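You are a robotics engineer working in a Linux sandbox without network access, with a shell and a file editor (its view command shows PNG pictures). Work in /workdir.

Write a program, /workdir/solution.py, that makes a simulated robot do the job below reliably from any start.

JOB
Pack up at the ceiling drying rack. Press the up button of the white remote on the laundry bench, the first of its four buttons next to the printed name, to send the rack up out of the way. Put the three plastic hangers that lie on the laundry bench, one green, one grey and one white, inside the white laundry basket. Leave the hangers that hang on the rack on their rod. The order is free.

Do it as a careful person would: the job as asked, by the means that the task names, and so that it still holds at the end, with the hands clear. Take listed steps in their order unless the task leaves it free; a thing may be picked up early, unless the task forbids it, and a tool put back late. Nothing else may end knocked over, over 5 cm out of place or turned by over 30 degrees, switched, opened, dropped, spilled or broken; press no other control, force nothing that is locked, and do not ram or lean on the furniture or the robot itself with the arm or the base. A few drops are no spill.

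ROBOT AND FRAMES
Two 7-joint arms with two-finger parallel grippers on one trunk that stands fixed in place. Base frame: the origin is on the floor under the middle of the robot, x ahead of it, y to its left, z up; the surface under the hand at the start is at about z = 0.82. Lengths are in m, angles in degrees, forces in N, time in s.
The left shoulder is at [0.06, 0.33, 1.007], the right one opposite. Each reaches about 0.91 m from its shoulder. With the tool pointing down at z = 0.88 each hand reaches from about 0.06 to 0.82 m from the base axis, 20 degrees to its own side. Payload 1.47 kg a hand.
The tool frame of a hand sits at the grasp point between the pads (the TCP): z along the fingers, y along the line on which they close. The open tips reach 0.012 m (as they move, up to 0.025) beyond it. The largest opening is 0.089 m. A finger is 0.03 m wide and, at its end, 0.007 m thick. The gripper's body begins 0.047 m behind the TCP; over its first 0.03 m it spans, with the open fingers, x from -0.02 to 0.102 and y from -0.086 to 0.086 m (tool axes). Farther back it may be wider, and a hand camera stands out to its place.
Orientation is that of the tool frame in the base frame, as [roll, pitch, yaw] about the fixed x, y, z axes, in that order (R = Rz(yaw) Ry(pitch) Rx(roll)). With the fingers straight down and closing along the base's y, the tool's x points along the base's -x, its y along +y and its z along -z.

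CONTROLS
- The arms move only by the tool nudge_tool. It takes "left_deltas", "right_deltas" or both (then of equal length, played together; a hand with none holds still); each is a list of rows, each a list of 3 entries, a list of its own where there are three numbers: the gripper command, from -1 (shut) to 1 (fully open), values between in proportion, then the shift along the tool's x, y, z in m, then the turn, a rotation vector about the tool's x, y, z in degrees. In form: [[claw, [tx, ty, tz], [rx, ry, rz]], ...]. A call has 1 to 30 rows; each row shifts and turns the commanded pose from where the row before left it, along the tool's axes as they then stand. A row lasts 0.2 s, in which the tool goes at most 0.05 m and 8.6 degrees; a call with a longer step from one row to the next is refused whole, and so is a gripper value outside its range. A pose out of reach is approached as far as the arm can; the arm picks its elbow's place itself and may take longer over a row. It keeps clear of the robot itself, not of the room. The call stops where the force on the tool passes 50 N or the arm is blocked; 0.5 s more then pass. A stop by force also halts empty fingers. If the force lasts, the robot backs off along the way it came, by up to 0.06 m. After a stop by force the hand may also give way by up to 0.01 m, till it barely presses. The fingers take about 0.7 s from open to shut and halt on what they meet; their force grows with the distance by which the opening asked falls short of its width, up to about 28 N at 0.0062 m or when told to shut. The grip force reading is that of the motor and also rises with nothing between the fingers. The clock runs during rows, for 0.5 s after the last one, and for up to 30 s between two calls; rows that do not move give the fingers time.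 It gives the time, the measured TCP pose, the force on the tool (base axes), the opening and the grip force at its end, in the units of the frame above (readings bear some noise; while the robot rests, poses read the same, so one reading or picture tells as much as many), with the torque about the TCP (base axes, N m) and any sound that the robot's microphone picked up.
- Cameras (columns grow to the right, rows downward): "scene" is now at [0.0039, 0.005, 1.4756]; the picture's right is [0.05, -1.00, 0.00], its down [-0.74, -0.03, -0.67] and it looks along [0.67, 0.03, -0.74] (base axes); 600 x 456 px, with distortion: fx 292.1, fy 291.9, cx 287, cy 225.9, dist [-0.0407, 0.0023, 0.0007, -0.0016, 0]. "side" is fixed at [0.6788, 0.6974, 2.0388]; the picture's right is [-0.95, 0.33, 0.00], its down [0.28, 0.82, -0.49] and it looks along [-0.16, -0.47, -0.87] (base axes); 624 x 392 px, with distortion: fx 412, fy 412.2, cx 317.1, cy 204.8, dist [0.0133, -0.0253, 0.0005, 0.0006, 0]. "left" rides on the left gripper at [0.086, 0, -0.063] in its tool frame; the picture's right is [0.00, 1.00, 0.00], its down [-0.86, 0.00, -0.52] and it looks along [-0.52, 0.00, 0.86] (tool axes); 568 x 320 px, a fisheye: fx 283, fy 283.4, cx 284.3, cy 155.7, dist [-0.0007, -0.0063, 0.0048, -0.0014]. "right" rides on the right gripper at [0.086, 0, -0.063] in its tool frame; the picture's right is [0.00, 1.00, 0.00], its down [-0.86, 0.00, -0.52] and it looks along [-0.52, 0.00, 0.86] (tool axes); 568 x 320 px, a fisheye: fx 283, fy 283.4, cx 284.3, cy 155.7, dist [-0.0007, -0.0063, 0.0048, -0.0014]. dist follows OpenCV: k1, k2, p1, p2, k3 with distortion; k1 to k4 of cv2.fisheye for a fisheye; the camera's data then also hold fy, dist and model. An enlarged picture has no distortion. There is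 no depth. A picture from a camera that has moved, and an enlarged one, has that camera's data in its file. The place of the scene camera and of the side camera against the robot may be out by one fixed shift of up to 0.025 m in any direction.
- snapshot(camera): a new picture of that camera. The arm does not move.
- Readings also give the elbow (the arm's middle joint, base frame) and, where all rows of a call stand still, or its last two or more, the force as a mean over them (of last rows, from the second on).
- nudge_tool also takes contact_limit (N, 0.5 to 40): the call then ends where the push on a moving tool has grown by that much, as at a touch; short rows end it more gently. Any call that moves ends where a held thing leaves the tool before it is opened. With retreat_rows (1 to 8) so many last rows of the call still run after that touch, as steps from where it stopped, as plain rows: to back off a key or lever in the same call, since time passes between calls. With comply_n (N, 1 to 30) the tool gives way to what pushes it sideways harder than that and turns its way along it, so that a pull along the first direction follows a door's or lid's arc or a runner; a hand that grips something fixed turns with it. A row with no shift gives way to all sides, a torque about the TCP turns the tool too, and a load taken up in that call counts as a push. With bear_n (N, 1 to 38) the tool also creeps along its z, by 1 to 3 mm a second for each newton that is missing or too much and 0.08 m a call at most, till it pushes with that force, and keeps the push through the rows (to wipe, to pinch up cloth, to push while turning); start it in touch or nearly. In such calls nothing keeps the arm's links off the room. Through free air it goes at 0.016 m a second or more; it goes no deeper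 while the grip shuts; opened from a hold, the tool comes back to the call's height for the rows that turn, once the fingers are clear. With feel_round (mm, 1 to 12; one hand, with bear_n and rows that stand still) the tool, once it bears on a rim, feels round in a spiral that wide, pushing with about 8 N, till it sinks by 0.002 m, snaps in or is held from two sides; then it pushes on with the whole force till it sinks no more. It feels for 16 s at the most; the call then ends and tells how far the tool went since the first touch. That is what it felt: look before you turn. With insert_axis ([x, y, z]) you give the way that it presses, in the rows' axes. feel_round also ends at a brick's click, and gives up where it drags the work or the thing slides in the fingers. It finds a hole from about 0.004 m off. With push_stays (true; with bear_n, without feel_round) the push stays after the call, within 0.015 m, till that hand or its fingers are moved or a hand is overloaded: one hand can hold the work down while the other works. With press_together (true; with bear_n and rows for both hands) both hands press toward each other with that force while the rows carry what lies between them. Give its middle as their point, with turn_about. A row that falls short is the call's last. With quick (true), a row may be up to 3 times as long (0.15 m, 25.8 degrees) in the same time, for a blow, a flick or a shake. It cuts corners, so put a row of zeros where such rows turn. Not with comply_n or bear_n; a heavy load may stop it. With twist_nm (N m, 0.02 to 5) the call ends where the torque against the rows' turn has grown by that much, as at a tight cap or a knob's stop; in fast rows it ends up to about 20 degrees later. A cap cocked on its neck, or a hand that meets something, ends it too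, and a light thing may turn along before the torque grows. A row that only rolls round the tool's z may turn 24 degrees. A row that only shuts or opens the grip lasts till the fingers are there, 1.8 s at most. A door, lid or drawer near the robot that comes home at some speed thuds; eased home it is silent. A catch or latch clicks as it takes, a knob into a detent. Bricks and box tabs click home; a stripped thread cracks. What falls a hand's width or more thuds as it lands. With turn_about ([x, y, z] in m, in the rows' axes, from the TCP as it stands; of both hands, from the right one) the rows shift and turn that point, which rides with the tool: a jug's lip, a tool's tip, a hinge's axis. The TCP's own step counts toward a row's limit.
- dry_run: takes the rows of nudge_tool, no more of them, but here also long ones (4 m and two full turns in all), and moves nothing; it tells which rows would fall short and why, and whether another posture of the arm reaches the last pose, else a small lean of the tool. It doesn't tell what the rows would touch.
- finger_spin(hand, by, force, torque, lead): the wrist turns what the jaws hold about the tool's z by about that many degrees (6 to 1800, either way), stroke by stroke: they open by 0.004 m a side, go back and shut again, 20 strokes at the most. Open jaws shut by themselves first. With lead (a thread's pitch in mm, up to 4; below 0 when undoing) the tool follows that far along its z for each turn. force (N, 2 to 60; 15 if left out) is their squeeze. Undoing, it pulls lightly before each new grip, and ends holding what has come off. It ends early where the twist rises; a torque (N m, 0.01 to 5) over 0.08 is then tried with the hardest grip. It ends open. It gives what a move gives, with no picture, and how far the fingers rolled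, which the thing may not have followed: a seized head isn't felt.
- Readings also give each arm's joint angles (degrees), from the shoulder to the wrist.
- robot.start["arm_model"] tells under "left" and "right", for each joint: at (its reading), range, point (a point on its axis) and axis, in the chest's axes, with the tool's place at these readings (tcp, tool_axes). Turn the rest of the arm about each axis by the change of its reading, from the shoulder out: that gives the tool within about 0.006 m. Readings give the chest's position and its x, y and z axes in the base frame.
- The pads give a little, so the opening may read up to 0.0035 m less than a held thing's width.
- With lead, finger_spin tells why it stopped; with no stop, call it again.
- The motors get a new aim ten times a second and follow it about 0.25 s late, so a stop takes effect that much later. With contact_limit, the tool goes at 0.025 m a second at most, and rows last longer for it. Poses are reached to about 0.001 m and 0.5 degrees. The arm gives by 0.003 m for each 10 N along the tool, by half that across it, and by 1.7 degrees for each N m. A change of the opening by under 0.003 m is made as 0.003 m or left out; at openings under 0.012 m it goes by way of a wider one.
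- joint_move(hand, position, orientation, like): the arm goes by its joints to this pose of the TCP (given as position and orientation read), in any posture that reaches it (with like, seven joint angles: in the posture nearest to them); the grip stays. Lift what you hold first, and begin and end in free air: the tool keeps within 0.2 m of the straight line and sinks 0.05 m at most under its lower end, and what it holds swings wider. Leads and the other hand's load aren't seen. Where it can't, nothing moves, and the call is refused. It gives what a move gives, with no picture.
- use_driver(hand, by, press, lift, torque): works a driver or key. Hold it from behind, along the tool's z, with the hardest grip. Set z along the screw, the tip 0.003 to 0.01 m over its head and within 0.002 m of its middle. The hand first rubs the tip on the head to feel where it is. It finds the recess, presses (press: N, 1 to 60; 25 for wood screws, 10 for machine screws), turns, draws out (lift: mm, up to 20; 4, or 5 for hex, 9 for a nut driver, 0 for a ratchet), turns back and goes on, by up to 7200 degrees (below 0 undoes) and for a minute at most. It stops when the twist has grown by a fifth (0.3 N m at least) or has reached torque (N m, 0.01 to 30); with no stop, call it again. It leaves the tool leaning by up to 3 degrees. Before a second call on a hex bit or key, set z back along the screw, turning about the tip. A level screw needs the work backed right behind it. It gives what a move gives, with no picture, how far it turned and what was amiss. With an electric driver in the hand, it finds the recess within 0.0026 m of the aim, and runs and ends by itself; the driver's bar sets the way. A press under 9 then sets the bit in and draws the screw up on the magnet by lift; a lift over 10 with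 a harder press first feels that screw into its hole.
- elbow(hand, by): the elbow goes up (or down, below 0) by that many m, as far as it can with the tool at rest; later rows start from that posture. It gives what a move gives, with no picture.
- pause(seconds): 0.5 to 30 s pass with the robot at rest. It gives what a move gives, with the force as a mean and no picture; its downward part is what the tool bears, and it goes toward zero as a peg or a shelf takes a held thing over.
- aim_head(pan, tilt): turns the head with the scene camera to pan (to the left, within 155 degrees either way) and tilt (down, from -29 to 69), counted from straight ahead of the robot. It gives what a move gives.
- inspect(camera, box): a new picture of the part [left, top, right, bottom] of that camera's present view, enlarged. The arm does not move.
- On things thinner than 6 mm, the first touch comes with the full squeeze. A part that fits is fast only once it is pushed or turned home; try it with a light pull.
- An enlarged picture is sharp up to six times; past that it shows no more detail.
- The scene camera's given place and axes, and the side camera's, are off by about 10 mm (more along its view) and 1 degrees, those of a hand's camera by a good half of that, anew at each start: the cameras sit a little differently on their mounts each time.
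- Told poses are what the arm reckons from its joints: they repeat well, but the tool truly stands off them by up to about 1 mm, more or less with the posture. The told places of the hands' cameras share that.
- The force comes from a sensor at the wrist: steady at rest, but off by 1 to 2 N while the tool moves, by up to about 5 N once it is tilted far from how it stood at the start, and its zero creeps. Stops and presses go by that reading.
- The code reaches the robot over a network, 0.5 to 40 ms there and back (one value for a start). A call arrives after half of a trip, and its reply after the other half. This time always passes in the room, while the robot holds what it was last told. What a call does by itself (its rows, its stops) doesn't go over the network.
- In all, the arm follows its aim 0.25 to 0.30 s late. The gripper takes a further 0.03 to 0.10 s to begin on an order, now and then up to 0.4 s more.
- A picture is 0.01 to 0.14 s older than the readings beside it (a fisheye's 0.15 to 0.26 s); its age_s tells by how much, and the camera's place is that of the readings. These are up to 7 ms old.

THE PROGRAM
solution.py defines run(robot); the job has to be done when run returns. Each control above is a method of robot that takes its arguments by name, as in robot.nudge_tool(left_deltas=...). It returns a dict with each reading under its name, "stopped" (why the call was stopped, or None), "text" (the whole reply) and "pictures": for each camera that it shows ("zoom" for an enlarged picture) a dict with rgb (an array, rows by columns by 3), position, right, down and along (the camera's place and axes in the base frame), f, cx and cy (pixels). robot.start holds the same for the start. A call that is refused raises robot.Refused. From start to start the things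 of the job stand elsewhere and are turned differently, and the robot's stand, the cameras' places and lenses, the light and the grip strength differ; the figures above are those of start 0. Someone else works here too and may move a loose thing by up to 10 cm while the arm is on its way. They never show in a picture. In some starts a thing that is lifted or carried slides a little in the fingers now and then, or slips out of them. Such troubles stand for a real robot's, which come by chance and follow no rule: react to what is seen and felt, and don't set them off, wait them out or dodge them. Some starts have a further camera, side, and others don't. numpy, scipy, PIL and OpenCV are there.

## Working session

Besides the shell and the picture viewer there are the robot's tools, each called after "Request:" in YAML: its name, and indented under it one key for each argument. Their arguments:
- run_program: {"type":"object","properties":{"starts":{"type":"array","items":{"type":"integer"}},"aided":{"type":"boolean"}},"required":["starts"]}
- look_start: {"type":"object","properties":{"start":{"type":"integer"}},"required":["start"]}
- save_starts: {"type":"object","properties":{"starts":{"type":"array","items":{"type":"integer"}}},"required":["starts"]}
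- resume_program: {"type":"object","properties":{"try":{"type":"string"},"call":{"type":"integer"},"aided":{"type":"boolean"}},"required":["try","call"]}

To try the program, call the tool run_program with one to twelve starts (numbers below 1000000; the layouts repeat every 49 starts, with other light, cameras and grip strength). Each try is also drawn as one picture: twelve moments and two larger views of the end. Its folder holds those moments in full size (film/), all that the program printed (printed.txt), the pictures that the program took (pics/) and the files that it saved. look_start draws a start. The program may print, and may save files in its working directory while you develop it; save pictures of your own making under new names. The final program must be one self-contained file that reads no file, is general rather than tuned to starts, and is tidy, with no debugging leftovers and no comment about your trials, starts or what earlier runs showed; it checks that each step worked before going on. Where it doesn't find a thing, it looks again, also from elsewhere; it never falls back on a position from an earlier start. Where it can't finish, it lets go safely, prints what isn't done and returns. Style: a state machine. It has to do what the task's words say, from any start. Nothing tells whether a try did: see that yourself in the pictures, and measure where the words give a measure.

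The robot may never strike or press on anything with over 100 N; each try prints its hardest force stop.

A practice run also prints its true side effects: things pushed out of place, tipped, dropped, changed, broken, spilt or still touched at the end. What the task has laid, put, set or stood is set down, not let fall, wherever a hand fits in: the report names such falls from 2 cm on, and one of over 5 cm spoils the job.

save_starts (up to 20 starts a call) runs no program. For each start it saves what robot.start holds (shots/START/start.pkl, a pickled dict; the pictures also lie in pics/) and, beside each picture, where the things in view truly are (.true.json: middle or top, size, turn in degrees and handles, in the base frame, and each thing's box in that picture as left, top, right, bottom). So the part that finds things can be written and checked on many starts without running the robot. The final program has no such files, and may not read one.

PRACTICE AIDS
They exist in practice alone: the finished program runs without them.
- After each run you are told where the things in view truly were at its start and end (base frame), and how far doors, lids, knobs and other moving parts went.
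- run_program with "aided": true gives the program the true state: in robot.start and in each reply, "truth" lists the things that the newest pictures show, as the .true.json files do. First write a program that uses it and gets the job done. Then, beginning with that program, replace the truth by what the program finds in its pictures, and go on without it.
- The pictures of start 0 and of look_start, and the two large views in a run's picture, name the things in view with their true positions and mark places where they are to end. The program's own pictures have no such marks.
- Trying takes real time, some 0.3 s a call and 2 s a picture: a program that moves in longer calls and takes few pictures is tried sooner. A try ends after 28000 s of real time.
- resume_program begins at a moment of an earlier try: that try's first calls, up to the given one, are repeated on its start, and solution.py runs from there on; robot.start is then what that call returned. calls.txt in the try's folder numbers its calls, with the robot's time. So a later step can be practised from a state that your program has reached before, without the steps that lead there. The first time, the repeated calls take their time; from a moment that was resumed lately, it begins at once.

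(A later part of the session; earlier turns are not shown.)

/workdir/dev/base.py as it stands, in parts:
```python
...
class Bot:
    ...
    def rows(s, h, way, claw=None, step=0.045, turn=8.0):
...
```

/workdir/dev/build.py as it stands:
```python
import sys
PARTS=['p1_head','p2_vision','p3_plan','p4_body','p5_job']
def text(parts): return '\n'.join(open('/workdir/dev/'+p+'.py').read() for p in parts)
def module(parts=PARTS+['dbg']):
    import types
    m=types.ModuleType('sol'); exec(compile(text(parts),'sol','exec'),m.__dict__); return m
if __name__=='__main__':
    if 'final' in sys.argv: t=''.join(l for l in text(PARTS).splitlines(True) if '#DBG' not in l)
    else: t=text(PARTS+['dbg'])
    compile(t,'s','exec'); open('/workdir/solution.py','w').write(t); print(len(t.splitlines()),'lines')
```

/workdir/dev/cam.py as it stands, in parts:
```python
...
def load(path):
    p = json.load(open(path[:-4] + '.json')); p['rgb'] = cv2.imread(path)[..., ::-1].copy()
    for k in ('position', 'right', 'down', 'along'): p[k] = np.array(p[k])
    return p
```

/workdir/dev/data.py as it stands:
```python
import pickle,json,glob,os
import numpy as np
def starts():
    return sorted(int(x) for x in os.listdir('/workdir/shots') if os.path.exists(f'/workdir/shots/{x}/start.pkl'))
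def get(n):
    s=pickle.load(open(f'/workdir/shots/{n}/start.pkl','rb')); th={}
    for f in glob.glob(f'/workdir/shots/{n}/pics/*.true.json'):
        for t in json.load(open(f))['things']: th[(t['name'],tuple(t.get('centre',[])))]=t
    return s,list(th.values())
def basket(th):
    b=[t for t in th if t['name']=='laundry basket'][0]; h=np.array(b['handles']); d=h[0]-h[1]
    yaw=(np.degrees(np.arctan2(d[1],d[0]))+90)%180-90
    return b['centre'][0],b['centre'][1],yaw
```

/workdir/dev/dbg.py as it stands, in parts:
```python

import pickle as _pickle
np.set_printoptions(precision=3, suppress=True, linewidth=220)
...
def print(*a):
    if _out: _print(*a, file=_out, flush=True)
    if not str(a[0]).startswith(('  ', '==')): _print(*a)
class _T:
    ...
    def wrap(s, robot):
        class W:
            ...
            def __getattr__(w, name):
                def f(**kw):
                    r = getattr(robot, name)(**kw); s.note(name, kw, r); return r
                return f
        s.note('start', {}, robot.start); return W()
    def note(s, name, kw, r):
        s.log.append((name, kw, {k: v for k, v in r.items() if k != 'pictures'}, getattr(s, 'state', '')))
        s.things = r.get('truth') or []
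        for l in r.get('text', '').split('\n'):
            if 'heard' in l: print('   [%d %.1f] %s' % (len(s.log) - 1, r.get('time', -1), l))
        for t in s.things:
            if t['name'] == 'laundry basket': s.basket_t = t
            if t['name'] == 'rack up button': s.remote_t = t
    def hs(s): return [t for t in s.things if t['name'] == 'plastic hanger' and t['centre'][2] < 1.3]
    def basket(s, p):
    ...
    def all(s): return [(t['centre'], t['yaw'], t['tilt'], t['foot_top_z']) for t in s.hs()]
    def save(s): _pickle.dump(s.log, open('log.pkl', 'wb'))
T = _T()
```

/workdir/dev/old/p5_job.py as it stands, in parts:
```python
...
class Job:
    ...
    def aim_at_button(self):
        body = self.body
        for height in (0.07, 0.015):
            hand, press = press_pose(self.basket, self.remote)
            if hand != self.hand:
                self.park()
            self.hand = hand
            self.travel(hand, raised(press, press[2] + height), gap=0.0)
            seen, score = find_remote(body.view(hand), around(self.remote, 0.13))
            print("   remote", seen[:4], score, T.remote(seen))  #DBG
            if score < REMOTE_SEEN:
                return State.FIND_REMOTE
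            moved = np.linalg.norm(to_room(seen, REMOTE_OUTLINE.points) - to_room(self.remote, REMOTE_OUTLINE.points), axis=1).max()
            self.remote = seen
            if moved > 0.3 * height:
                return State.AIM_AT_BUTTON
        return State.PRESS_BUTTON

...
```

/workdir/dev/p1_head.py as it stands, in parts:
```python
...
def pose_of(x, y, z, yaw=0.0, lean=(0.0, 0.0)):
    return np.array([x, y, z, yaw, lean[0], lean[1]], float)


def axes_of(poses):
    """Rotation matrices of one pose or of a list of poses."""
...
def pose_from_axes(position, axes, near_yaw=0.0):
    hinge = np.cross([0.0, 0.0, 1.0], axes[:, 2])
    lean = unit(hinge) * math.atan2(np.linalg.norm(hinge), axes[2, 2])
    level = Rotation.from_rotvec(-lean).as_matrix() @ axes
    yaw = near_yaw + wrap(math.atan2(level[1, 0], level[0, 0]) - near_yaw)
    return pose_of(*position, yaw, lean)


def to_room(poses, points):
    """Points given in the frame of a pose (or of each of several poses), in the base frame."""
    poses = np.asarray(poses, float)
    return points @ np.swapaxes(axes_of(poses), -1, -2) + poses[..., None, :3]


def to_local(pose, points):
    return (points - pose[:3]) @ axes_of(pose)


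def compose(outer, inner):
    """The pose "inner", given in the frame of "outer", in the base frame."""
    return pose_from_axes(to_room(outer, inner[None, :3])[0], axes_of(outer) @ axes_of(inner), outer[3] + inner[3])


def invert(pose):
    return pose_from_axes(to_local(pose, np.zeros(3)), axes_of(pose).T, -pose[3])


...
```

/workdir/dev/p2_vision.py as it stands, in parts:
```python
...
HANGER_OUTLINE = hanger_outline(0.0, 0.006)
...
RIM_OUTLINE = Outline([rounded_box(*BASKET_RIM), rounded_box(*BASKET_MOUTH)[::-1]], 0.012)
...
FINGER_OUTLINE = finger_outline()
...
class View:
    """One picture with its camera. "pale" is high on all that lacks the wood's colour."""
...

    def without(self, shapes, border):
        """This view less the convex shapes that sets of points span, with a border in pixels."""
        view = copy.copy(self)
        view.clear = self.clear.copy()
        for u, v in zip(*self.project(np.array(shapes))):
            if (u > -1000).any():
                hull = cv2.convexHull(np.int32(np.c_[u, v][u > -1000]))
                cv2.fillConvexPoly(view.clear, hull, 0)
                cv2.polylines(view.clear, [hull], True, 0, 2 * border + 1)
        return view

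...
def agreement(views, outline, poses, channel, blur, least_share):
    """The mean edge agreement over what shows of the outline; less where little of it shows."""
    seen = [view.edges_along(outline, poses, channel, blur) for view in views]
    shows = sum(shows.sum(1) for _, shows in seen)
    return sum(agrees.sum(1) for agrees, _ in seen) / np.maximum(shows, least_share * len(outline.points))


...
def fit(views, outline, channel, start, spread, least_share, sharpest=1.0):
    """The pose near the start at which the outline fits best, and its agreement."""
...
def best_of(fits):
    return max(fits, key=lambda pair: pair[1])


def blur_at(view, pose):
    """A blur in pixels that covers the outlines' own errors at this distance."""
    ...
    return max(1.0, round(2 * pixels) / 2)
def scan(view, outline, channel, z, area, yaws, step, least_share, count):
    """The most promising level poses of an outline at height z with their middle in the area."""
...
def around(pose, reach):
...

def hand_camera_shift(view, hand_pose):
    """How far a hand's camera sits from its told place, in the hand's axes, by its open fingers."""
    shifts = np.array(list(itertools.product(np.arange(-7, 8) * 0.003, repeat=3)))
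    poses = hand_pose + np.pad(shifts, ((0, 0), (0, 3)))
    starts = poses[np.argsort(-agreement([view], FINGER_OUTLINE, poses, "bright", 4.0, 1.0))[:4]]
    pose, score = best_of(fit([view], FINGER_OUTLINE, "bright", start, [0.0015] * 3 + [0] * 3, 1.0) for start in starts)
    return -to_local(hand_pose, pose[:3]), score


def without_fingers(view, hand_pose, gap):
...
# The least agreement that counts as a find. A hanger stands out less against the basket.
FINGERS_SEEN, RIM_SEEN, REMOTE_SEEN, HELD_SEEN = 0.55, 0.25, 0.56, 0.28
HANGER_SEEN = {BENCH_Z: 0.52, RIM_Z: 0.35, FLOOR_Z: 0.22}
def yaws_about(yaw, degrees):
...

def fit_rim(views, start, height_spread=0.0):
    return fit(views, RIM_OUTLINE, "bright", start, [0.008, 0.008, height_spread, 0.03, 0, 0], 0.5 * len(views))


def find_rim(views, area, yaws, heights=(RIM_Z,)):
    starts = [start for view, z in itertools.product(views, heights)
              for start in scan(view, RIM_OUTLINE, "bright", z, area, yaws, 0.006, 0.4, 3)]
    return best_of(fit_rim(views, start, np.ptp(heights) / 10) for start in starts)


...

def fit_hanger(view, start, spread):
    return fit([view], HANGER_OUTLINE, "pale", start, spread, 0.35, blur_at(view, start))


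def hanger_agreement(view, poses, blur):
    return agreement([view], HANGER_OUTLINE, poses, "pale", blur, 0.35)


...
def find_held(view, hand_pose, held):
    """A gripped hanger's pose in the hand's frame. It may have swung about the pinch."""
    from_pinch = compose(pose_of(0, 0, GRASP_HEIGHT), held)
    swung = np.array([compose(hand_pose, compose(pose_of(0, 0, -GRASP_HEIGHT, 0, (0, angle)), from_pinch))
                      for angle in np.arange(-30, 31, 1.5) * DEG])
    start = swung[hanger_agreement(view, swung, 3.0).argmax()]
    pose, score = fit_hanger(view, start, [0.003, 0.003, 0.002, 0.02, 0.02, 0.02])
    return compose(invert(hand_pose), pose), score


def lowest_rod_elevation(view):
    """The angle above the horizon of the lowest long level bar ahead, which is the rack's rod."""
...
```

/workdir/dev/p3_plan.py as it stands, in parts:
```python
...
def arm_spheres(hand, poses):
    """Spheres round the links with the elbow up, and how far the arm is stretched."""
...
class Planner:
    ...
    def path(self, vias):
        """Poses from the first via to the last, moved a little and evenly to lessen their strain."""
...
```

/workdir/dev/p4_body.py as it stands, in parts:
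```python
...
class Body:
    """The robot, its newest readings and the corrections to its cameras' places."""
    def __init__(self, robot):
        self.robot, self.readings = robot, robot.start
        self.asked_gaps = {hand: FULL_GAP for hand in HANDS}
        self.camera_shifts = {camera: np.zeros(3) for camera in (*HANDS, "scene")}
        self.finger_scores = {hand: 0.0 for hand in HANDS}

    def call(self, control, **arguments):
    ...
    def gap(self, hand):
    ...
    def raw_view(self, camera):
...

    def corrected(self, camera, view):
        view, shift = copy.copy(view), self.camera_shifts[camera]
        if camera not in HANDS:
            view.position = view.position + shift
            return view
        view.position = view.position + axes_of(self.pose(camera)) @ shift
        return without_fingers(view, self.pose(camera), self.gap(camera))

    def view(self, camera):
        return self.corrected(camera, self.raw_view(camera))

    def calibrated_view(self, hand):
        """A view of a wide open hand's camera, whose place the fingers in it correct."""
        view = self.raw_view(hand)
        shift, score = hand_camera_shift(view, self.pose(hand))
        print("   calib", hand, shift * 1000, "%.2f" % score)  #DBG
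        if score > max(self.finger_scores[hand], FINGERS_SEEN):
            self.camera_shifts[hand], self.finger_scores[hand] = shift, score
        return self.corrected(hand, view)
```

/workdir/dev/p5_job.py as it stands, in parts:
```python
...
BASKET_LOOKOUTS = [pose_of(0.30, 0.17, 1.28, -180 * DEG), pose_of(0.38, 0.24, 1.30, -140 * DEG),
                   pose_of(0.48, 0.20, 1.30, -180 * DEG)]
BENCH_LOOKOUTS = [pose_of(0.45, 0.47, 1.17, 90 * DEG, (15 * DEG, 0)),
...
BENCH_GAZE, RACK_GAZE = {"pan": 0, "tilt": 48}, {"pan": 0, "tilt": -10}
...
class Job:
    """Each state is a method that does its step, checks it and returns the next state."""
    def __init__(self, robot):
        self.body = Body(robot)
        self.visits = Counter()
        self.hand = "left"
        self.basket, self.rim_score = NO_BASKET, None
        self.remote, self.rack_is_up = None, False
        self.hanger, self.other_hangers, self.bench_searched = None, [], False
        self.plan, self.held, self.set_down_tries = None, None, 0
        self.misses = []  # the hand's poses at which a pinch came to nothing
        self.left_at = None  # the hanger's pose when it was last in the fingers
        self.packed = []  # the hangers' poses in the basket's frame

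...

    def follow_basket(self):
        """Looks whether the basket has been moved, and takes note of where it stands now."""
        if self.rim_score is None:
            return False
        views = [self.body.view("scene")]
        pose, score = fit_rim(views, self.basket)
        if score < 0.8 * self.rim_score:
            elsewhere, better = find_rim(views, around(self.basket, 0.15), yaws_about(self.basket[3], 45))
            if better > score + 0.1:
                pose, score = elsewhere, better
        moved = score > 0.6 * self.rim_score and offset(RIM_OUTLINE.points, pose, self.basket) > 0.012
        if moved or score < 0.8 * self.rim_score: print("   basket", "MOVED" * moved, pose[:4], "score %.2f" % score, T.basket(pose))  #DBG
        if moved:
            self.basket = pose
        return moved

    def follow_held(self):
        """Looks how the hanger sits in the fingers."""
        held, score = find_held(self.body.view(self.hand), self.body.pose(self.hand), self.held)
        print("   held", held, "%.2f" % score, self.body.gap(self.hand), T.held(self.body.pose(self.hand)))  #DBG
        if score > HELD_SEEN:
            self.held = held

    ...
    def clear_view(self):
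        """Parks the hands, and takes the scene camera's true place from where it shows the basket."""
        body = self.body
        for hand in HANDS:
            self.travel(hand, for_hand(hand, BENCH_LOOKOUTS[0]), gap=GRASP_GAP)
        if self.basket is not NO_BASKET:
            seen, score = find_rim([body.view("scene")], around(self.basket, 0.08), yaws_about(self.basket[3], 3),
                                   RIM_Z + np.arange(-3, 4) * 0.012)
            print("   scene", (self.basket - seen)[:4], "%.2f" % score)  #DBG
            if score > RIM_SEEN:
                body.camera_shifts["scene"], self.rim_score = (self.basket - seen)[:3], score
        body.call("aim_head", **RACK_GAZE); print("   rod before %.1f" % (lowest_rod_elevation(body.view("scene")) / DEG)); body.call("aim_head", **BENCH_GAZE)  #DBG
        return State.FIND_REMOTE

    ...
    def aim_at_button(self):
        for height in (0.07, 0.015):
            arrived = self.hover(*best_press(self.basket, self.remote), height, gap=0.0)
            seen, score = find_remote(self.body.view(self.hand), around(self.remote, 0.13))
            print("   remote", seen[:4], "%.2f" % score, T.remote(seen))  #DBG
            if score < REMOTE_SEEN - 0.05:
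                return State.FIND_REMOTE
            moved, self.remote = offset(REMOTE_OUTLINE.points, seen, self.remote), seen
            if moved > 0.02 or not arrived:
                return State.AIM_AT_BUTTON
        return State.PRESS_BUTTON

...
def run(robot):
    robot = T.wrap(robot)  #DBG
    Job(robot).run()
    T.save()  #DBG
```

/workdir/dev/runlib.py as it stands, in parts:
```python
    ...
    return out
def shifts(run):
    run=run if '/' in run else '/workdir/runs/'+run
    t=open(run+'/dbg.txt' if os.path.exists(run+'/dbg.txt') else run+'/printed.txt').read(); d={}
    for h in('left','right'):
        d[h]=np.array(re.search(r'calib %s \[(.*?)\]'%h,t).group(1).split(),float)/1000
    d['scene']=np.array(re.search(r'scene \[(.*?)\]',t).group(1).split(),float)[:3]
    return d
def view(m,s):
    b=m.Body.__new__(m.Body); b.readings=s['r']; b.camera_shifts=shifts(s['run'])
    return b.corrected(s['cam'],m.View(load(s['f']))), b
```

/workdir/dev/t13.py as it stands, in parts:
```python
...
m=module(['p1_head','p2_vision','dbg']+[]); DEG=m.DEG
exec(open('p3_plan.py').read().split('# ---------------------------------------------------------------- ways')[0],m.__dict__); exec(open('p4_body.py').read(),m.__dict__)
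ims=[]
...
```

```bash
cd /workdir/dev; cp p*.py old/ 2>/dev/null; python - <<'E'
import re
def sub(f,a,b,n=1):
    t=open(f).read(); assert t.count(a)>=1,(f,a); 
    if n==1: assert t.count(a)==1,(f,a,t.count(a))
    open(f,'w').write(t.replace(a,b))
f='p2_vision.py'
sub(f,'''def hand_camera_shift(view, hand_pose):
    """How far a hand's camera sits from its told place, in the hand's axes, by its open fingers."""
    shifts = np.array(list(itertools.product(np.arange(-7, 8) * 0.003, repeat=3)))
    poses = hand_pose + np.pad(shifts, ((0, 0), (0, 3)))
    starts = poses[np.argsort(-agreement([view], FINGER_OUTLINE, poses, "bright", 4.0, 1.0))[:4]]
    pose, score = best_of(fit([view], FINGER_OUTLINE, "bright", start, [0.0015] * 3 + [0] * 3, 1.0) for start in starts)
    return -to_local(hand_pose, pose[:3]), score
''','''def camera_correction(view, outline, true_pose, step, turn):
    """The move that takes a camera from its told place to its true one, by a thing of known pose."""
    shifts = np.array(list(itertools.product(np.arange(-8, 9) * step, repeat=3)))
    poses = true_pose + np.pad(shifts, ((0, 0), (0, 3)))
    starts = poses[np.argsort(-agreement([view], outline, poses, "bright", 3.0, 1.0))[:5]]
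    seen, score = best_of(fit([view], outline, "bright", start, [0.6 * step] * 3 + [turn] * 3, 1.0) for start in starts)
    return compose(true_pose, invert(seen)), score
''')
sub(f,'''    def without(self, shapes, border):''','''    def moved(self, correction):
        view = copy.copy(self)
        view.position, view.axes = to_room(correction, self.position[None])[0], axes_of(correction) @ self.axes
        return view

    def without(self, shapes, border):''')
sub(f,'''def fit_rim(views, start, height_spread=0.0):
    return fit(views, RIM_OUTLINE, "bright", start, [0.008, 0.008, height_spread, 0.03, 0, 0], 0.5 * len(views))


def find_rim(views, area, yaws, heights=(RIM_Z,)):
    starts = [start for view, z in itertools.product(views, heights)
              for start in scan(view, RIM_OUTLINE, "bright", z, area, yaws, 0.006, 0.4, 3)]
    return best_of(fit_rim(views, start, np.ptp(heights) / 10) for start in starts)
''','''def find_rim(views, area, yaws):
    starts = [start for view in views for start in scan(view, RIM_OUTLINE, "bright", RIM_Z, area, yaws, 0.006, 0.4, 3)]
    return best_of(fit(views, RIM_OUTLINE, "bright", start, [0.008, 0.008, 0, 0.03, 0, 0], 0.5 * len(views))
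                   for start in starts)
''')
sub(f,'''def fit_hanger(view, start, spread):
    return fit([view], HANGER_OUTLINE, "pale", start, spread, 0.35, blur_at(view, start))


def hanger_agreement(view, poses, blur):
    return agreement([view], HANGER_OUTLINE, poses, "pale", blur, 0.35)
''','''def fit_hanger(view, start, spread, channel="pale"):
    return fit([view], HANGER_OUTLINE, channel, start, spread, 0.35, blur_at(view, start))


def hanger_agreement(view, poses, blur, channel="pale"):
    return agreement([view], HANGER_OUTLINE, poses, channel, blur, 0.35)
''')
sub(f,'''    start = swung[hanger_agreement(view, swung, 3.0).argmax()]
    pose, score = fit_hanger(view, start, [0.003, 0.003, 0.002, 0.02, 0.02, 0.02])
    return''','''    pose, score = best_of(fit_hanger(view, swung[hanger_agreement(view, swung, 3.0, channel).argmax()],
                                     [0.003, 0.003, 0.002, 0.02, 0.02, 0.02], channel) for channel in ("pale", "bright"))
    return''')
sub(f,'''FINGERS_SEEN, RIM_SEEN, REMOTE_SEEN, HELD_SEEN = 0.55, 0.25, 0.56, 0.28''','''FINGERS_SEEN, RIM_SEEN, RIM_PLAIN, REMOTE_SEEN, HELD_SEEN = 0.55, 0.25, 0.6, 0.5, 0.33''')
f='p4_body.py'
sub(f,'''        self.camera_shifts = {camera: np.zeros(3) for camera in (*HANDS, "scene")}
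''','''        self.corrections = {camera: pose_of(0, 0, 0) for camera in (*HANDS, "scene")}  # a hand's in its frame
''')
t=open(f).read(); i=t.index('    def corrected(')
t=t[:i]+'''    def corrected(self, camera, view):
        if camera not in HANDS:
            return view.moved(self.corrections[camera])
        pose = self.pose(camera)
        view = view.moved(compose(pose, compose(self.corrections[camera], invert(pose))))
        return without_fingers(view, pose, self.gap(camera))

    def view(self, camera):
        return self.corrected(camera, self.raw_view(camera))

    def calibrated_view(self, hand):
        """A view of a wide open hand's camera, whose place the fingers in it correct."""
        view = self.raw_view(hand)
        correction, score = camera_correction(view.moved(invert(self.pose(hand))), FINGER_OUTLINE, pose_of(0, 0, 0),
                                              0.003, 0.0)
        print("   calib", hand, correction[:3] * 1000, "%.2f" % score)  #DBG
        if score > max(self.finger_scores[hand], FINGERS_SEEN):
            self.corrections[hand], self.finger_scores[hand] = correction, score
        return self.corrected(hand, view)
'''
open(f,'w').write(t)
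f='p5_job.py'
t=open(f).read(); i=t.index('    def follow_basket('); j=t.index('    def follow_held(')
t=t[:i]+'''    def follow_basket(self):
        """Looks whether the basket has been moved, and takes note of where it stands now."""
        if not self.scene_corrected:
            return False
        views = [self.body.view("scene")]
        stays = agreement(views, RIM_OUTLINE, self.basket, "bright", 1.0, 0.5)[0]
        if stays > RIM_PLAIN:
            return False
        pose, score = find_rim(views, around(self.basket, 0.15), yaws_about(self.basket[3], 45))
        moved = score > max(stays + 0.15, 0.75 * RIM_PLAIN)
        print("   basket", "MOVED" * bool(moved), (pose - self.basket)[:4], "score %.2f stays %.2f" % (score, stays), T.basket(pose))  #DBG
        if moved:
            self.basket = pose
        return moved

'''+t[j:]
open(f,'w').write(t)
sub(f,'self.basket, self.rim_score = NO_BASKET, None','self.basket, self.scene_corrected = NO_BASKET, False')
sub(f,'''            seen, score = find_rim([body.view("scene")], around(self.basket, 0.08), yaws_about(self.basket[3], 3),
                                   RIM_Z + np.arange(-3, 4) * 0.012)
            print("   scene", (self.basket - seen)[:4], "%.2f" % score)  #DBG
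            if score > RIM_SEEN:
                body.camera_shifts["scene"], self.rim_score = (self.basket - seen)[:3], score
        body.call("aim_head", **RACK_GAZE); print("   rod before %.1f" % (lowest_rod_elevation(body.view("scene")) / DEG)); body.call("aim_head", **BENCH_GAZE)  #DBG
''','''            correction, score = camera_correction(body.raw_view("scene"), RIM_OUTLINE, self.basket, 0.007, 0.015)
            print("   scene", correction.round(5).tolist(), "%.2f" % score)  #DBG
            if score > RIM_PLAIN:
                body.corrections["scene"], self.scene_corrected = correction, True
''')
sub(f,'if score < REMOTE_SEEN - 0.05:','if score < REMOTE_SEEN:')
sub(f,'pose_of(0.48, 0.20, 1.30, -180 * DEG)','pose_of(0.42, 0.15, 1.24, -180 * DEG)')
E
cat > t19.py <<'E'
from build import *; import runlib,glob,re,cv2,numpy as np,time,itertools,os
from cam import load
from data import *
from scipy.spatial.transform import Rotation
m=module(); DEG=m.DEG
for L in (m.BASKET_LOOKOUTS,m.BENCH_LOOKOUTS): print(m.arm_spheres('left',np.array(L))[2])
runs=[d for d in sorted(glob.glob('/workdir/runs/01[234]_*')) if not d.endswith(('start8','start23'))]
for run in runs:
    t=open(run+'/dbg.txt' if os.path.exists(run+'/dbg.txt') else run+'/printed.txt').read()
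    b=np.array(re.search(r'basket \[(.*?)\]',t).group(1).split(),float)[:4]
    basket=m.pose_of(*b); fs=sorted(glob.glob(run+'/pics/*scene.png'))[1:]
    v=m.View(load(fs[0])); t0=time.time()
    c,sc=m.camera_correction(v,m.RIM_OUTLINE,basket,0.007,0.015); dt=time.time()-t0
    st=[]
    for f in fs[1:]:
        w=m.View(load(f)).moved(c)
        if w.axes[2,2]<-0.3: st.append(m.agreement([w],m.RIM_OUTLINE,basket,'bright',1.0,0.5)[0])
    mv=[m.agreement([v.moved(c)],m.RIM_OUTLINE,m.compose(basket,m.pose_of(*d,0)),'bright',1.0,0.5)[0] for d in((0.005,0),(0.012,0),(-0.02,0),(0.02,0),(0,0.02))]
    print(run[-11:],(v.moved(c).position-v.position)*1000,c[3:]/DEG,'%.2f %.1fs'%(sc,dt),np.round(np.sort(st)[[0,len(st)//2]],2),np.round(mv,2))
Q=[]
for n in starts():
    s,th=get(n)
    for h in m.HANDS:
        ax=Rotation.from_euler('xyz',s[h+'_orientation'],degrees=True).as_matrix()*m.TOOL_FLIP
        P=m.pose_from_axes(np.array(s[h+'_position']),ax); v=m.View(s['pictures'][h])
        c,q=m.camera_correction(v.moved(m.invert(P)),m.FINGER_OUTLINE,m.pose_of(0,0,0),0.003,0.0); Q.append(q)
        if q<0.7: print(n,h,c[:3]*1000,'%.2f'%q)
print(np.sort(Q)[:12])
E
python t19.py
```

```text
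[0.562 0.598 0.581]
[0.511 0.573 0.476]
012_start10 [  2.821 -20.574  -6.157] [-1.014 -0.218  0.507] 0.73 0.7s [0.73 0.73] [ 0.55  0.42  0.36  0.25 -0.05]
012_start12 [-13.339 -12.55   -5.567] [ 0.232  0.241 -0.312] 0.75 0.5s [0.75 0.75] [ 0.6   0.44  0.28  0.25 -0.02]
012_start13 [ 3.506 16.326 -8.034] [-0.014  0.652  0.518] 0.77 0.5s [0.66 0.66] [0.58 0.42 0.22 0.24 0.  ]
012_start14 [ 10.097  -0.114 -16.761] [0.37  0.327 0.017] 0.76 0.6s [0.76 0.78] [0.57 0.41 0.24 0.23 0.  ]
012_start15 [ -8.497   6.049 -12.55 ] [-0.816  0.724  0.096] 0.77 0.6s [0.76 0.77] [ 0.6   0.47  0.31  0.28 -0.02]
/012_start7 [-12.007  -7.709  -6.939] [-0.524 -0.551  0.273] 0.78 0.6s [0.7  0.77] [ 0.61  0.44  0.26  0.25 -0.01]
013_start11 [-12.517  -8.996  -6.455] [ 0.299 -1.112 -0.149] 0.78 0.7s [0.69 0.71] [0.6  0.44 0.24 0.24 0.01]
013_start16 [-12.561   6.001  -5.588] [ 0.726  0.036 -0.127] 0.75 0.6s [0.67 0.71] [ 0.53  0.38  0.22  0.22 -0.01]
013_start17 [-17.406   4.198 -12.895] [-1.319  0.918  0.797] 0.78 0.6s [0.7  0.71] [ 0.6   0.45  0.25  0.27 -0.  ]
013_start18 [-12.335   5.426   5.199] [-0.661 -0.086  1.057] 0.73 0.6s [0.63 0.65] [ 0.58  0.43  0.37  0.29 -0.05]
013_start19 [-5.767  9.309 -2.788] [-1.089  0.162 -0.451] 0.76 0.5s [0.67 0.68] [ 0.56  0.41  0.26  0.24 -0.01]
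/013_start2 [ 11.274 -11.24  -11.414] [-0.194 -1.065  0.822] 0.75 0.5s [0.65 0.67] [ 0.55  0.41  0.3   0.26 -0.03]
013_start20 [-14.118   4.834  -9.094] [ 0.561  0.83  -0.376] 0.76 0.5s [0.39 0.48] [ 0.58  0.44  0.31  0.26 -0.05]
013_start22 [ -2.373 -11.099 -18.902] [ 0.422  0.036 -0.515] 0.74 0.6s [0.63 0.65] [ 0.64  0.47  0.35  0.3  -0.03]
/013_start3 [ 15.242  -8.872 -21.913] [-0.959  0.107  1.287] 0.77 0.5s [0.67 0.68] [ 0.62  0.43  0.28  0.25 -0.  ]
/013_start5 [-16.063   4.608  -4.689] [0.085 0.722 0.342] 0.78 0.6s [0.67 0.67] [ 0.64  0.45  0.3   0.26 -0.  ]
/013_start6 [-19.29    1.475   2.015] [-0.98   0.261  0.055] 0.78 0.7s [0.68 0.7 ] [ 0.63  0.44  0.27  0.26 -0.01]
/013_start9 [-18.754   2.592 -11.661] [ 0.646 -0.28   0.499] 0.79 0.5s [0.67 0.68] [0.62 0.43 0.23 0.24 0.06]
014_start20 [-14.249   5.263 -10.545] [ 0.569  0.756 -0.48 ] 0.76 0.5s [0.38 0.73] [ 0.58  0.44  0.31  0.26 -0.05]
014_start22 [ -2.393  -8.717 -18.509] [ 0.23   0.039 -0.504] 0.74 0.6s [0.63 0.73] [ 0.64  0.47  0.35  0.31 -0.03]
/014_start3 [ 15.739 -18.022 -21.983] [-0.26   0.128  1.282] 0.77 0.5s [0.77 0.78] [ 0.62  0.43  0.28  0.25 -0.  ]
/014_start6 [-15.796  -3.866   2.837] [-0.444  0.288  0.105] 0.78 0.5s [0.67 0.79] [ 0.64  0.45  0.27  0.26 -0.02]
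5 left [ 1.429  3.322 -3.472] 0.68
8 left [  2.813 -23.739   5.811] 0.39
57 left [ -6.881 -23.685   6.17 ] 0.39
106 left [-12.376  20.339   7.067] 0.36
118 right [  0.2     1.32  -15.984] 0.69
[0.357 0.391 0.395 0.682 0.69  0.72  0.743 0.746 0.75  0.758 0.758 0.766]
```

```bash
cd /workdir/dev; python - <<'E'
t=open('dbg.py').read()
t=t.replace('''                def f(**kw):
                    r = getattr(robot, name)(**kw); s.note(name, kw, r); return r
''','''                def f(**kw):
                    if DROPS and name == 'nudge_tool':
                        r = s.maybe_drop(robot, kw)
                        if r: return r
                    r = getattr(robot, name)(**kw); s.note(name, kw, r); return r
''')
t=t.replace('''    def note(s, name, kw, r):
''','''    def maybe_drop(s, robot, kw):
        if not hasattr(s, 'rng'):
            s.rng = np.random.default_rng(DROPS + int(robot.start['pictures']['scene']['rgb'].sum()) % 100000)
            s.count = 0; s.drops = set(s.rng.choice(np.arange(12), 3, replace=False).tolist())
        key = [k for k in kw if k.endswith('deltas')][0]; rows = kw[key]; hand = key.split('_')[0]
        last = [e[2] for e in s.log if 'left_position' in e[2]][-1]
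        if rows[0][0] > -0.99 or last[hand + '_finger_gap'] < 0.003 or s.state not in ('LIFT', 'CARRY', 'SET_DOWN') or 'contact_limit' in kw: return None
        s.count += 1
        if s.count - 1 not in s.drops: return None
        k = int(s.rng.integers(1, len(rows) + 1))
        robot.nudge_tool(**{key: rows[:k]})
        robot.nudge_tool(**{key: [[-0.3, [0, 0, 0], [0, 0, 0]]] * 4})
        r = dict(robot.nudge_tool(**{key: [[-1, [0, 0, 0], [0, 0, 0]]] * 3})); r['stopped'] = 'test drop'
        print('   TEST DROP', s.state, k, len(rows), r[hand + '_position'], r[hand + '_finger_gap']); s.note('nudge_tool', kw, r)
        return r
    def note(s, name, kw, r):
''')
t=t.replace('''            if t['name'] == 'laundry basket': s.basket_t = t
            if t['name'] == 'rack up button': s.remote_t = t
''','''            for n, a in (('laundry basket', 'basket_t'), ('rack up button', 'remote_t')):
                if t['name'] == n:
                    o = getattr(s, a)
                    if o and np.abs(np.subtract(o['centre'], t['centre'])[:2]).max() > 0.0015: print('   [%d] SHIFT' % (len(s.log) - 1), n, o['centre'], t['centre'], o['yaw'], t['yaw'])
                    setattr(s, a, t)
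''')
t=t.replace("import pickle as _pickle","import pickle as _pickle, atexit\nDROPS = 0")
open('dbg.py','w').write(t)
t=open('p5_job.py').read()
t=t.replace('''    Job(robot).run()
    T.save()  #DBG
''','''    T.guard(Job(robot)); return  #DBG
    Job(robot).run()
''')
open('p5_job.py','w').write(t)
t=open('dbg.py').read()
t=t.replace("    def save(s):","    def guard(s, job):\n        try: job.run()\n        finally: s.save()\n    def save(s):")
open('dbg.py','w').write(t)
t=open('build.py').read()
t=t.replace("    compile(t,","    if 'drops' in sys.argv: t=t.replace('DROPS = 0','DROPS = '+sys.argv[-1])\n    compile(t,")
open('build.py','w').write(t)
t=open('runlib.py').read()
i=t.index('def shifts')
t=t[:i]+'''def shifts(run):
    run=run if '/' in run else '/workdir/runs/'+run
    t=open(run+'/dbg.txt' if os.path.exists(run+'/dbg.txt') else run+'/printed.txt').read(); d={}
    for h in('left','right'):
        d[h]=np.r_[np.array(re.search(r'calib %s \\[(.*?)\\]'%h,t).group(1).split(),float)/1000,0,0,0]
    x=np.array(re.search(r'scene \\[(.*?)\\]',t).group(1).replace(',',' ').split(),float)
    d['scene']=x if len(x)==6 else np.r_[x[:3],0,0,0]
    return d
def view(m,s):
    b=m.Body.__new__(m.Body); b.readings=s['r']; b.corrections=shifts(s['run'])
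    return b.corrected(s['cam'],m.View(load(s['f']))), b
'''
open('runlib.py','w').write(t)
E
python build.py
```

```text
1272 lines
```

Request:
run_program:
  starts: [3,20,23,24,25,26]
  aided: true

```text
start 3: the program ran to its end; ended at 205 s after 115 calls; force stops 0; side effects: none; picture: runs/016_start3/film.png
truly, at the start (base frame, m): plastic hanger middle [0.445, -0.41, 0.823], turned -89.0 degrees; laundry basket middle [0.664, 0.035, 0.955], turned -2.0 degrees; plastic hanger middle [0.675, -0.398, 0.823], turned -89.0 degrees; plastic hanger middle [0.467, 0.45, 0.823], turned -89.0 degrees
truly, at the end (base frame, m): rack up button middle [0.675, 0.33, 0.836], slid to -0.0 (shut 0.0, open 0.002); plastic hanger middle [0.659, 0.025, 0.834], turned 176.0 degrees; laundry basket middle [0.664, 0.035, 0.955], turned -2.0 degrees; plastic hanger middle [0.661, 0.023, 0.84], turned 177.0 degrees; plastic hanger middle [0.665, 0.047, 0.827], turned -2.0 degrees; rack light button middle [0.6, 0.329, 0.836], slid to -0.0 (shut 0.0, open 0.002); rack down button middle [0.625, 0.33, 0.836], slid to -0.0 (shut 0.0, open 0.002); rack stop button middle [0.65, 0.33, 0.836], slid to -0.0 (shut 0.0, open 0.002); drying rack remote middle [0.641, 0.322, 0.827], turned -90.0 degrees; peg jaw middle [0.694, -0.57, 0.825], turned to -0.0 degrees (shut 0.0, open 16.0); clothes peg middle [0.688, -0.576, 0.825], turned -14.0 degrees
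truly, parts that move: peg jaw turns from 0 (shut) to 16 (open) degrees: -0 at the start, -0 to -0 on the way, -0 at the end; rack up button slides from 0 (shut) to 2 (open) mm: -0 at the start, -0 to 1.5 on the way, -0 at the end; rack stop button slides from 0 (shut) to 2 (open) mm: -0 at the start, -0 to -0 on the way, -0 at the end; rack down button slides from 0 (shut) to 2 (open) mm: -0 at the start, -0 to -0 on the way, -0 at the end; rack light button slides from 0 (shut) to 2 (open) mm: -0 at the start, -0 to -0 on the way, -0 at the end; fan swing button slides from 0 (shut) to 2 (open) mm: -0 at the start, -0 to -0 on the way, -0 at the end; fan speed button slides from 0 (shut) to 2 (open) mm: -0 at the start, -0 to -0 on the way, -0 at the end; fan remote power button slides from 0 (shut) to 2 (open) mm: -0 at the start, -0 to -0 on the way, -0 at the end
The rack is up and the hangers lie in the basket.

start 20: the program ran to its end; ended at 204 s after 115 calls; force stops 0; side effects: none; picture: runs/016_start20/film.png
truly, at the start (base frame, m): plastic hanger middle [0.509, -0.427, 0.823], turned -92.0 degrees; laundry basket middle [0.557, -0.021, 0.958], turned 28.0 degrees; plastic hanger middle [0.767, -0.457, 0.823], turned -90.0 degrees; plastic hanger middle [0.447, 0.505, 0.823], turned -85.0 degrees
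truly, at the end (base frame, m): rack up button middle [0.663, 0.401, 0.836], slid to -0.0 (shut 0.0, open 0.002); plastic hanger middle [0.563, -0.041, 0.833], turned -153.0 degrees; laundry basket middle [0.561, -0.023, 0.955], turned 28.0 degrees; plastic hanger middle [0.554, -0.012, 0.84], turned 28.0 degrees; plastic hanger middle [0.557, -0.008, 0.827], turned 29.0 degrees; rack light button middle [0.588, 0.395, 0.836], slid to -0.0 (shut 0.0, open 0.002); rack down button middle [0.613, 0.397, 0.836], slid to -0.0 (shut 0.0, open 0.002); rack stop button middle [0.638, 0.399, 0.836], slid to -0.0 (shut 0.0, open 0.002); drying rack remote middle [0.63, 0.39, 0.827], turned -85.0 degrees
truly, parts that move: rack up button slides from 0 (shut) to 2 (open) mm: -0 at the start, -0 to 1.5 on the way, -0 at the end; rack stop button slides from 0 (shut) to 2 (open) mm: -0 at the start, -0 to -0 on the way, -0 at the end; rack down button slides from 0 (shut) to 2 (open) mm: -0 at the start, -0 to -0 on the way, -0 at the end; rack light button slides from 0 (shut) to 2 (open) mm: -0 at the start, -0 to -0 on the way, -0 at the end; fan swing button slides from 0 (shut) to 2 (open) mm: -0 at the start, -0 to -0 on the way, -0 at the end; fan speed button slides from 0 (shut) to 2 (open) mm: -0 at the start, -0 to -0 on the way, -0 at the end; fan remote power button slides from 0 (shut) to 2 (open) mm: -0 at the start, -0 to -0 on the way, -0 at the end; peg jaw turns from 0 (shut) to 16 (open) degrees: -0 at the start, -0 to -0 on the way, -0 at the end
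The rack is up and the hangers lie in the basket.

start 23: the program crashed; ended at 53 s after 28 calls; force stops 0; side effects: none; picture: runs/016_start23/film.png
truly, at the start (base frame, m): rack up button middle [0.705, 0.208, 0.836], slid to -0.0 (shut 0.0, open 0.002); plastic hanger middle [0.401, -0.505, 0.823], turned -95.0 degrees; laundry basket middle [0.368, -0.01, 0.958], turned 156.0 degrees; plastic hanger middle [0.631, -0.516, 0.823], turned -95.0 degrees; plastic hanger middle [0.514, 0.355, 0.823], turned -94.0 degrees
truly, at the end (base frame, m): rack up button middle [0.704, 0.208, 0.836], slid to -0.0 (shut 0.0, open 0.002); plastic hanger middle [0.401, -0.505, 0.823], turned -95.0 degrees; laundry basket middle [0.368, -0.01, 0.958], turned 156.0 degrees; plastic hanger middle [0.631, -0.516, 0.823], turned -95.0 degrees; plastic hanger middle [0.514, 0.355, 0.823], turned -94.0 degrees; rack stop button middle [0.679, 0.21, 0.836], slid to -0.0 (shut 0.0, open 0.002); drying rack remote middle [0.67, 0.203, 0.827], turned -95.0 degrees; rack down button middle [0.655, 0.213, 0.836], slid to -0.0 (shut 0.0, open 0.002); rack light button middle [0.63, 0.215, 0.836], slid to -0.0 (shut 0.0, open 0.002); sponge middle [0.954, 0.227, 0.836]; fan remote middle [0.938, 0.379, 0.827], turned -95.0 degrees; peg jaw middle [0.633, -0.69, 0.825], turned to -0.0 degrees (shut 0.0, open 16.0)
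truly, parts that move: rack up button slides from 0 (shut) to 2 (open) mm: -0 at the start, -0 to 1.5 on the way, -0 at the end; rack light button slides from 0 (shut) to 2 (open) mm: -0 at the start, -0 to -0 on the way, -0 at the end; rack down button slides from 0 (shut) to 2 (open) mm: -0 at the start, -0 to -0 on the way, -0 at the end; peg jaw turns from 0 (shut) to 16 (open) degrees: -0 at the start, -0 to -0 on the way, -0 at the end; rack stop button slides from 0 (shut) to 2 (open) mm: -0 at the start, -0 to -0 on the way, -0 at the end; fan swing button slides from 0 (shut) to 2 (open) mm: -0 at the start, -0 to -0 on the way, -0 at the end; fan speed button slides from 0 (shut) to 2 (open) mm: -0 at the start, -0 to -0 on the way, -0 at the end; fan remote power button slides from 0 (shut) to 2 (open) mm: -0 at the start, -0 to -0 on the way, -0 at the end
Traceback (most recent call last):
  File "solution.py", line 1200, in run
    T.guard(Job(robot)); return  #DBG
    ~~~~~~~^^^^^^^^^^^^
  File "solution.py", line 1269, in guard
    try: job.run()
         ~~~~~~~^^
  File "solution.py", line 865, in run
    state = getattr(self, state.name.lower())()
  File "solution.py", line 1012, in press_button
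    body.move_to_height(hand, press[2] + 0.03)
    ~~~~~~~~~~~~~~~~~~~^^^^^^^^^^^^^^^^^^^^^^^
  File "solution.py", line 761, in move_to_height
    return self.move(hand, raised(self.pose(hand), z), **options)
           ~~~~~~~~~^^^^^^^^^^^^^^^^^^^^^^^^^^^^^^^^^^^^^^^^^^^^^
  File "solution.py", line 753, in move
    reply = self.call("nudge_tool", **{hand + "_deltas": rows[first:first + 30]}, **options)
  File "solution.py", line 721, in call
    reply = getattr(self.robot, control)(**arguments)
  File "solution.py", line 1222, in f
    r = getattr(robot, name)(**kw); s.note(name, kw, r); return r
                                    ~~~~~~^^^^^^^^^^^^^
  File "solution.py", line 1249, in note
    if o and np.abs(np.subtract(o['centre'], t['centre'])[:2]).max() > 0.0015: print('   [%d] SHIFT' % (len(s.log) - 1), n, o['centre'], t['centre'], o['yaw'], t['yaw'])
                                                                                                                                                      ~^^^^^^^
KeyError: 'yaw'

start 24: the program ran to its end; ended at 208 s after 115 calls; force stops 0; side effects: none; picture: runs/016_start24/film.png
truly, at the start (base frame, m): plastic hanger middle [0.475, -0.453, 0.823], turned -94.0 degrees; laundry basket middle [0.569, -0.029, 0.955], turned -4.0 degrees; plastic hanger middle [0.705, -0.46, 0.823], turned -94.0 degrees; plastic hanger middle [0.568, 0.402, 0.823], turned -94.0 degrees
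truly, at the end (base frame, m): rack up button middle [0.766, 0.265, 0.836], slid to -0.0 (shut 0.0, open 0.002); plastic hanger middle [0.568, -0.049, 0.84], turned 173.0 degrees; laundry basket middle [0.569, -0.029, 0.955], turned -4.0 degrees; plastic hanger middle [0.569, -0.051, 0.834], turned 175.0 degrees; plastic hanger middle [0.568, -0.02, 0.827], turned -3.0 degrees
truly, parts that move: rack up button slides from 0 (shut) to 2 (open) mm: -0 at the start, -0 to 1.5 on the way, -0 at the end; rack stop button slides from 0 (shut) to 2 (open) mm: -0 at the start, -0 to -0 on the way, -0 at the end; rack down button slides from 0 (shut) to 2 (open) mm: -0 at the start, -0 to -0 on the way, -0 at the end; rack light button slides from 0 (shut) to 2 (open) mm: -0 at the start, -0 to -0 on the way, -0 at the end; fan swing button slides from 0 (shut) to 2 (open) mm: -0 at the start, -0 to -0 on the way, -0 at the end; fan speed button slides from 0 (shut) to 2 (open) mm: -0 at the start, -0 to -0 on the way, -0 at the end; fan remote power button slides from 0 (shut) to 2 (open) mm: -0 at the start, -0 to -0 on the way, -0 at the end; peg jaw turns from 0 (shut) to 16 (open) degrees: -0 at the start, -0 to -0 on the way, -0 at the end
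The rack is up and the hangers lie in the basket.

start 25: the program ran to its end; ended at 208 s after 115 calls; force stops 0; side effects: none; picture: runs/016_start25/film.png
truly, at the start (base frame, m): plastic hanger middle [0.444, -0.435, 0.823], turned -89.0 degrees; laundry basket middle [0.498, -0.004, 0.955], turned 1.0 degrees; plastic hanger middle [0.674, -0.42, 0.823], turned -89.0 degrees; plastic hanger middle [0.457, 0.425, 0.823], turned -89.0 degrees
truly, at the end (base frame, m): rack up button middle [0.665, 0.308, 0.836], slid to -0.0 (shut 0.0, open 0.002); plastic hanger middle [0.503, -0.026, 0.834], turned 178.0 degrees; laundry basket middle [0.498, -0.004, 0.955], turned 1.0 degrees; plastic hanger middle [0.501, -0.02, 0.84], turned -178.0 degrees; plastic hanger middle [0.499, 0.009, 0.827], turned 0.0 degrees; rack light button middle [0.59, 0.306, 0.836], slid to -0.0 (shut 0.0, open 0.002); rack down button middle [0.615, 0.307, 0.836], slid to -0.0 (shut 0.0, open 0.002); rack stop button middle [0.64, 0.307, 0.836], slid to -0.0 (shut 0.0, open 0.002); drying rack remote middle [0.631, 0.299, 0.827], turned -89.0 degrees; peg jaw middle [0.695, -0.593, 0.825], turned to -0.0 degrees (shut 0.0, open 16.0); clothes peg middle [0.689, -0.598, 0.825], turned -14.0 degrees
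truly, parts that move: rack light button slides from 0 (shut) to 2 (open) mm: -0 at the start, -0 to -0 on the way, -0 at the end; rack stop button slides from 0 (shut) to 2 (open) mm: -0 at the start, -0 to -0 on the way, -0 at the end; peg jaw turns from 0 (shut) to 16 (open) degrees: -0 at the start, -0 to -0 on the way, -0 at the end; rack up button slides from 0 (shut) to 2 (open) mm: -0 at the start, -0 to 1.5 on the way, -0 at the end; rack down button slides from 0 (shut) to 2 (open) mm: -0 at the start, -0 to -0 on the way, -0 at the end; fan swing button slides from 0 (shut) to 2 (open) mm: -0 at the start, -0 to -0 on the way, -0 at the end; fan speed button slides from 0 (shut) to 2 (open) mm: -0 at the start, -0 to -0 on the way, -0 at the end; fan remote power button slides from 0 (shut) to 2 (open) mm: -0 at the start, -0 to -0 on the way, -0 at the end
The rack is up and the hangers lie in the basket.

start 26: the program ran to its end; ended at 207 s after 115 calls; force stops 0; side effects: none; picture: runs/016_start26/film.png
truly, at the start (base frame, m): rack up button middle [0.715, 0.38, 0.836], slid to -0.0 (shut 0.0, open 0.002); plastic hanger middle [0.518, -0.37, 0.823], turned -87.0 degrees; laundry basket middle [0.558, 0.063, 0.955], turned 3.0 degrees; plastic hanger middle [0.748, -0.348, 0.823], turned -87.0 degrees; plastic hanger middle [0.503, 0.49, 0.823], turned -87.0 degrees
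truly, at the end (base frame, m): rack up button middle [0.715, 0.38, 0.836], slid to -0.0 (shut 0.0, open 0.002); plastic hanger middle [0.558, 0.04, 0.834], turned -179.0 degrees; laundry basket middle [0.558, 0.063, 0.955], turned 3.0 degrees; plastic hanger middle [0.552, 0.041, 0.84], turned -179.0 degrees; plastic hanger middle [0.562, 0.077, 0.827], turned 0.0 degrees; rack light button middle [0.64, 0.376, 0.836], slid to -0.0 (shut 0.0, open 0.002); rack down button middle [0.665, 0.377, 0.836], slid to -0.0 (shut 0.0, open 0.002); rack stop button middle [0.69, 0.378, 0.836], slid to -0.0 (shut 0.0, open 0.002); drying rack remote middle [0.681, 0.37, 0.827], turned -87.0 degrees
truly, parts that move: rack up button slides from 0 (shut) to 2 (open) mm: -0 at the start, -0 to 1.5 on the way, -0 at the end; rack stop button slides from 0 (shut) to 2 (open) mm: -0 at the start, -0 to -0 on the way, -0 at the end; rack down button slides from 0 (shut) to 2 (open) mm: -0 at the start, -0 to -0 on the way, -0 at the end; rack light button slides from 0 (shut) to 2 (open) mm: -0 at the start, -0 to -0 on the way, -0 at the end; fan swing button slides from 0 (shut) to 2 (open) mm: -0 at the start, -0 to -0 on the way, -0 at the end; fan speed button slides from 0 (shut) to 2 (open) mm: -0 at the start, -0 to -0 on the way, -0 at the end; fan remote power button slides from 0 (shut) to 2 (open) mm: -0 at the start, -0 to -0 on the way, -0 at the end; peg jaw turns from 0 (shut) to 16 (open) degrees: -0 at the start, -0 to -0 on the way, -0 at the end
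The rack is up and the hangers lie in the basket.
```

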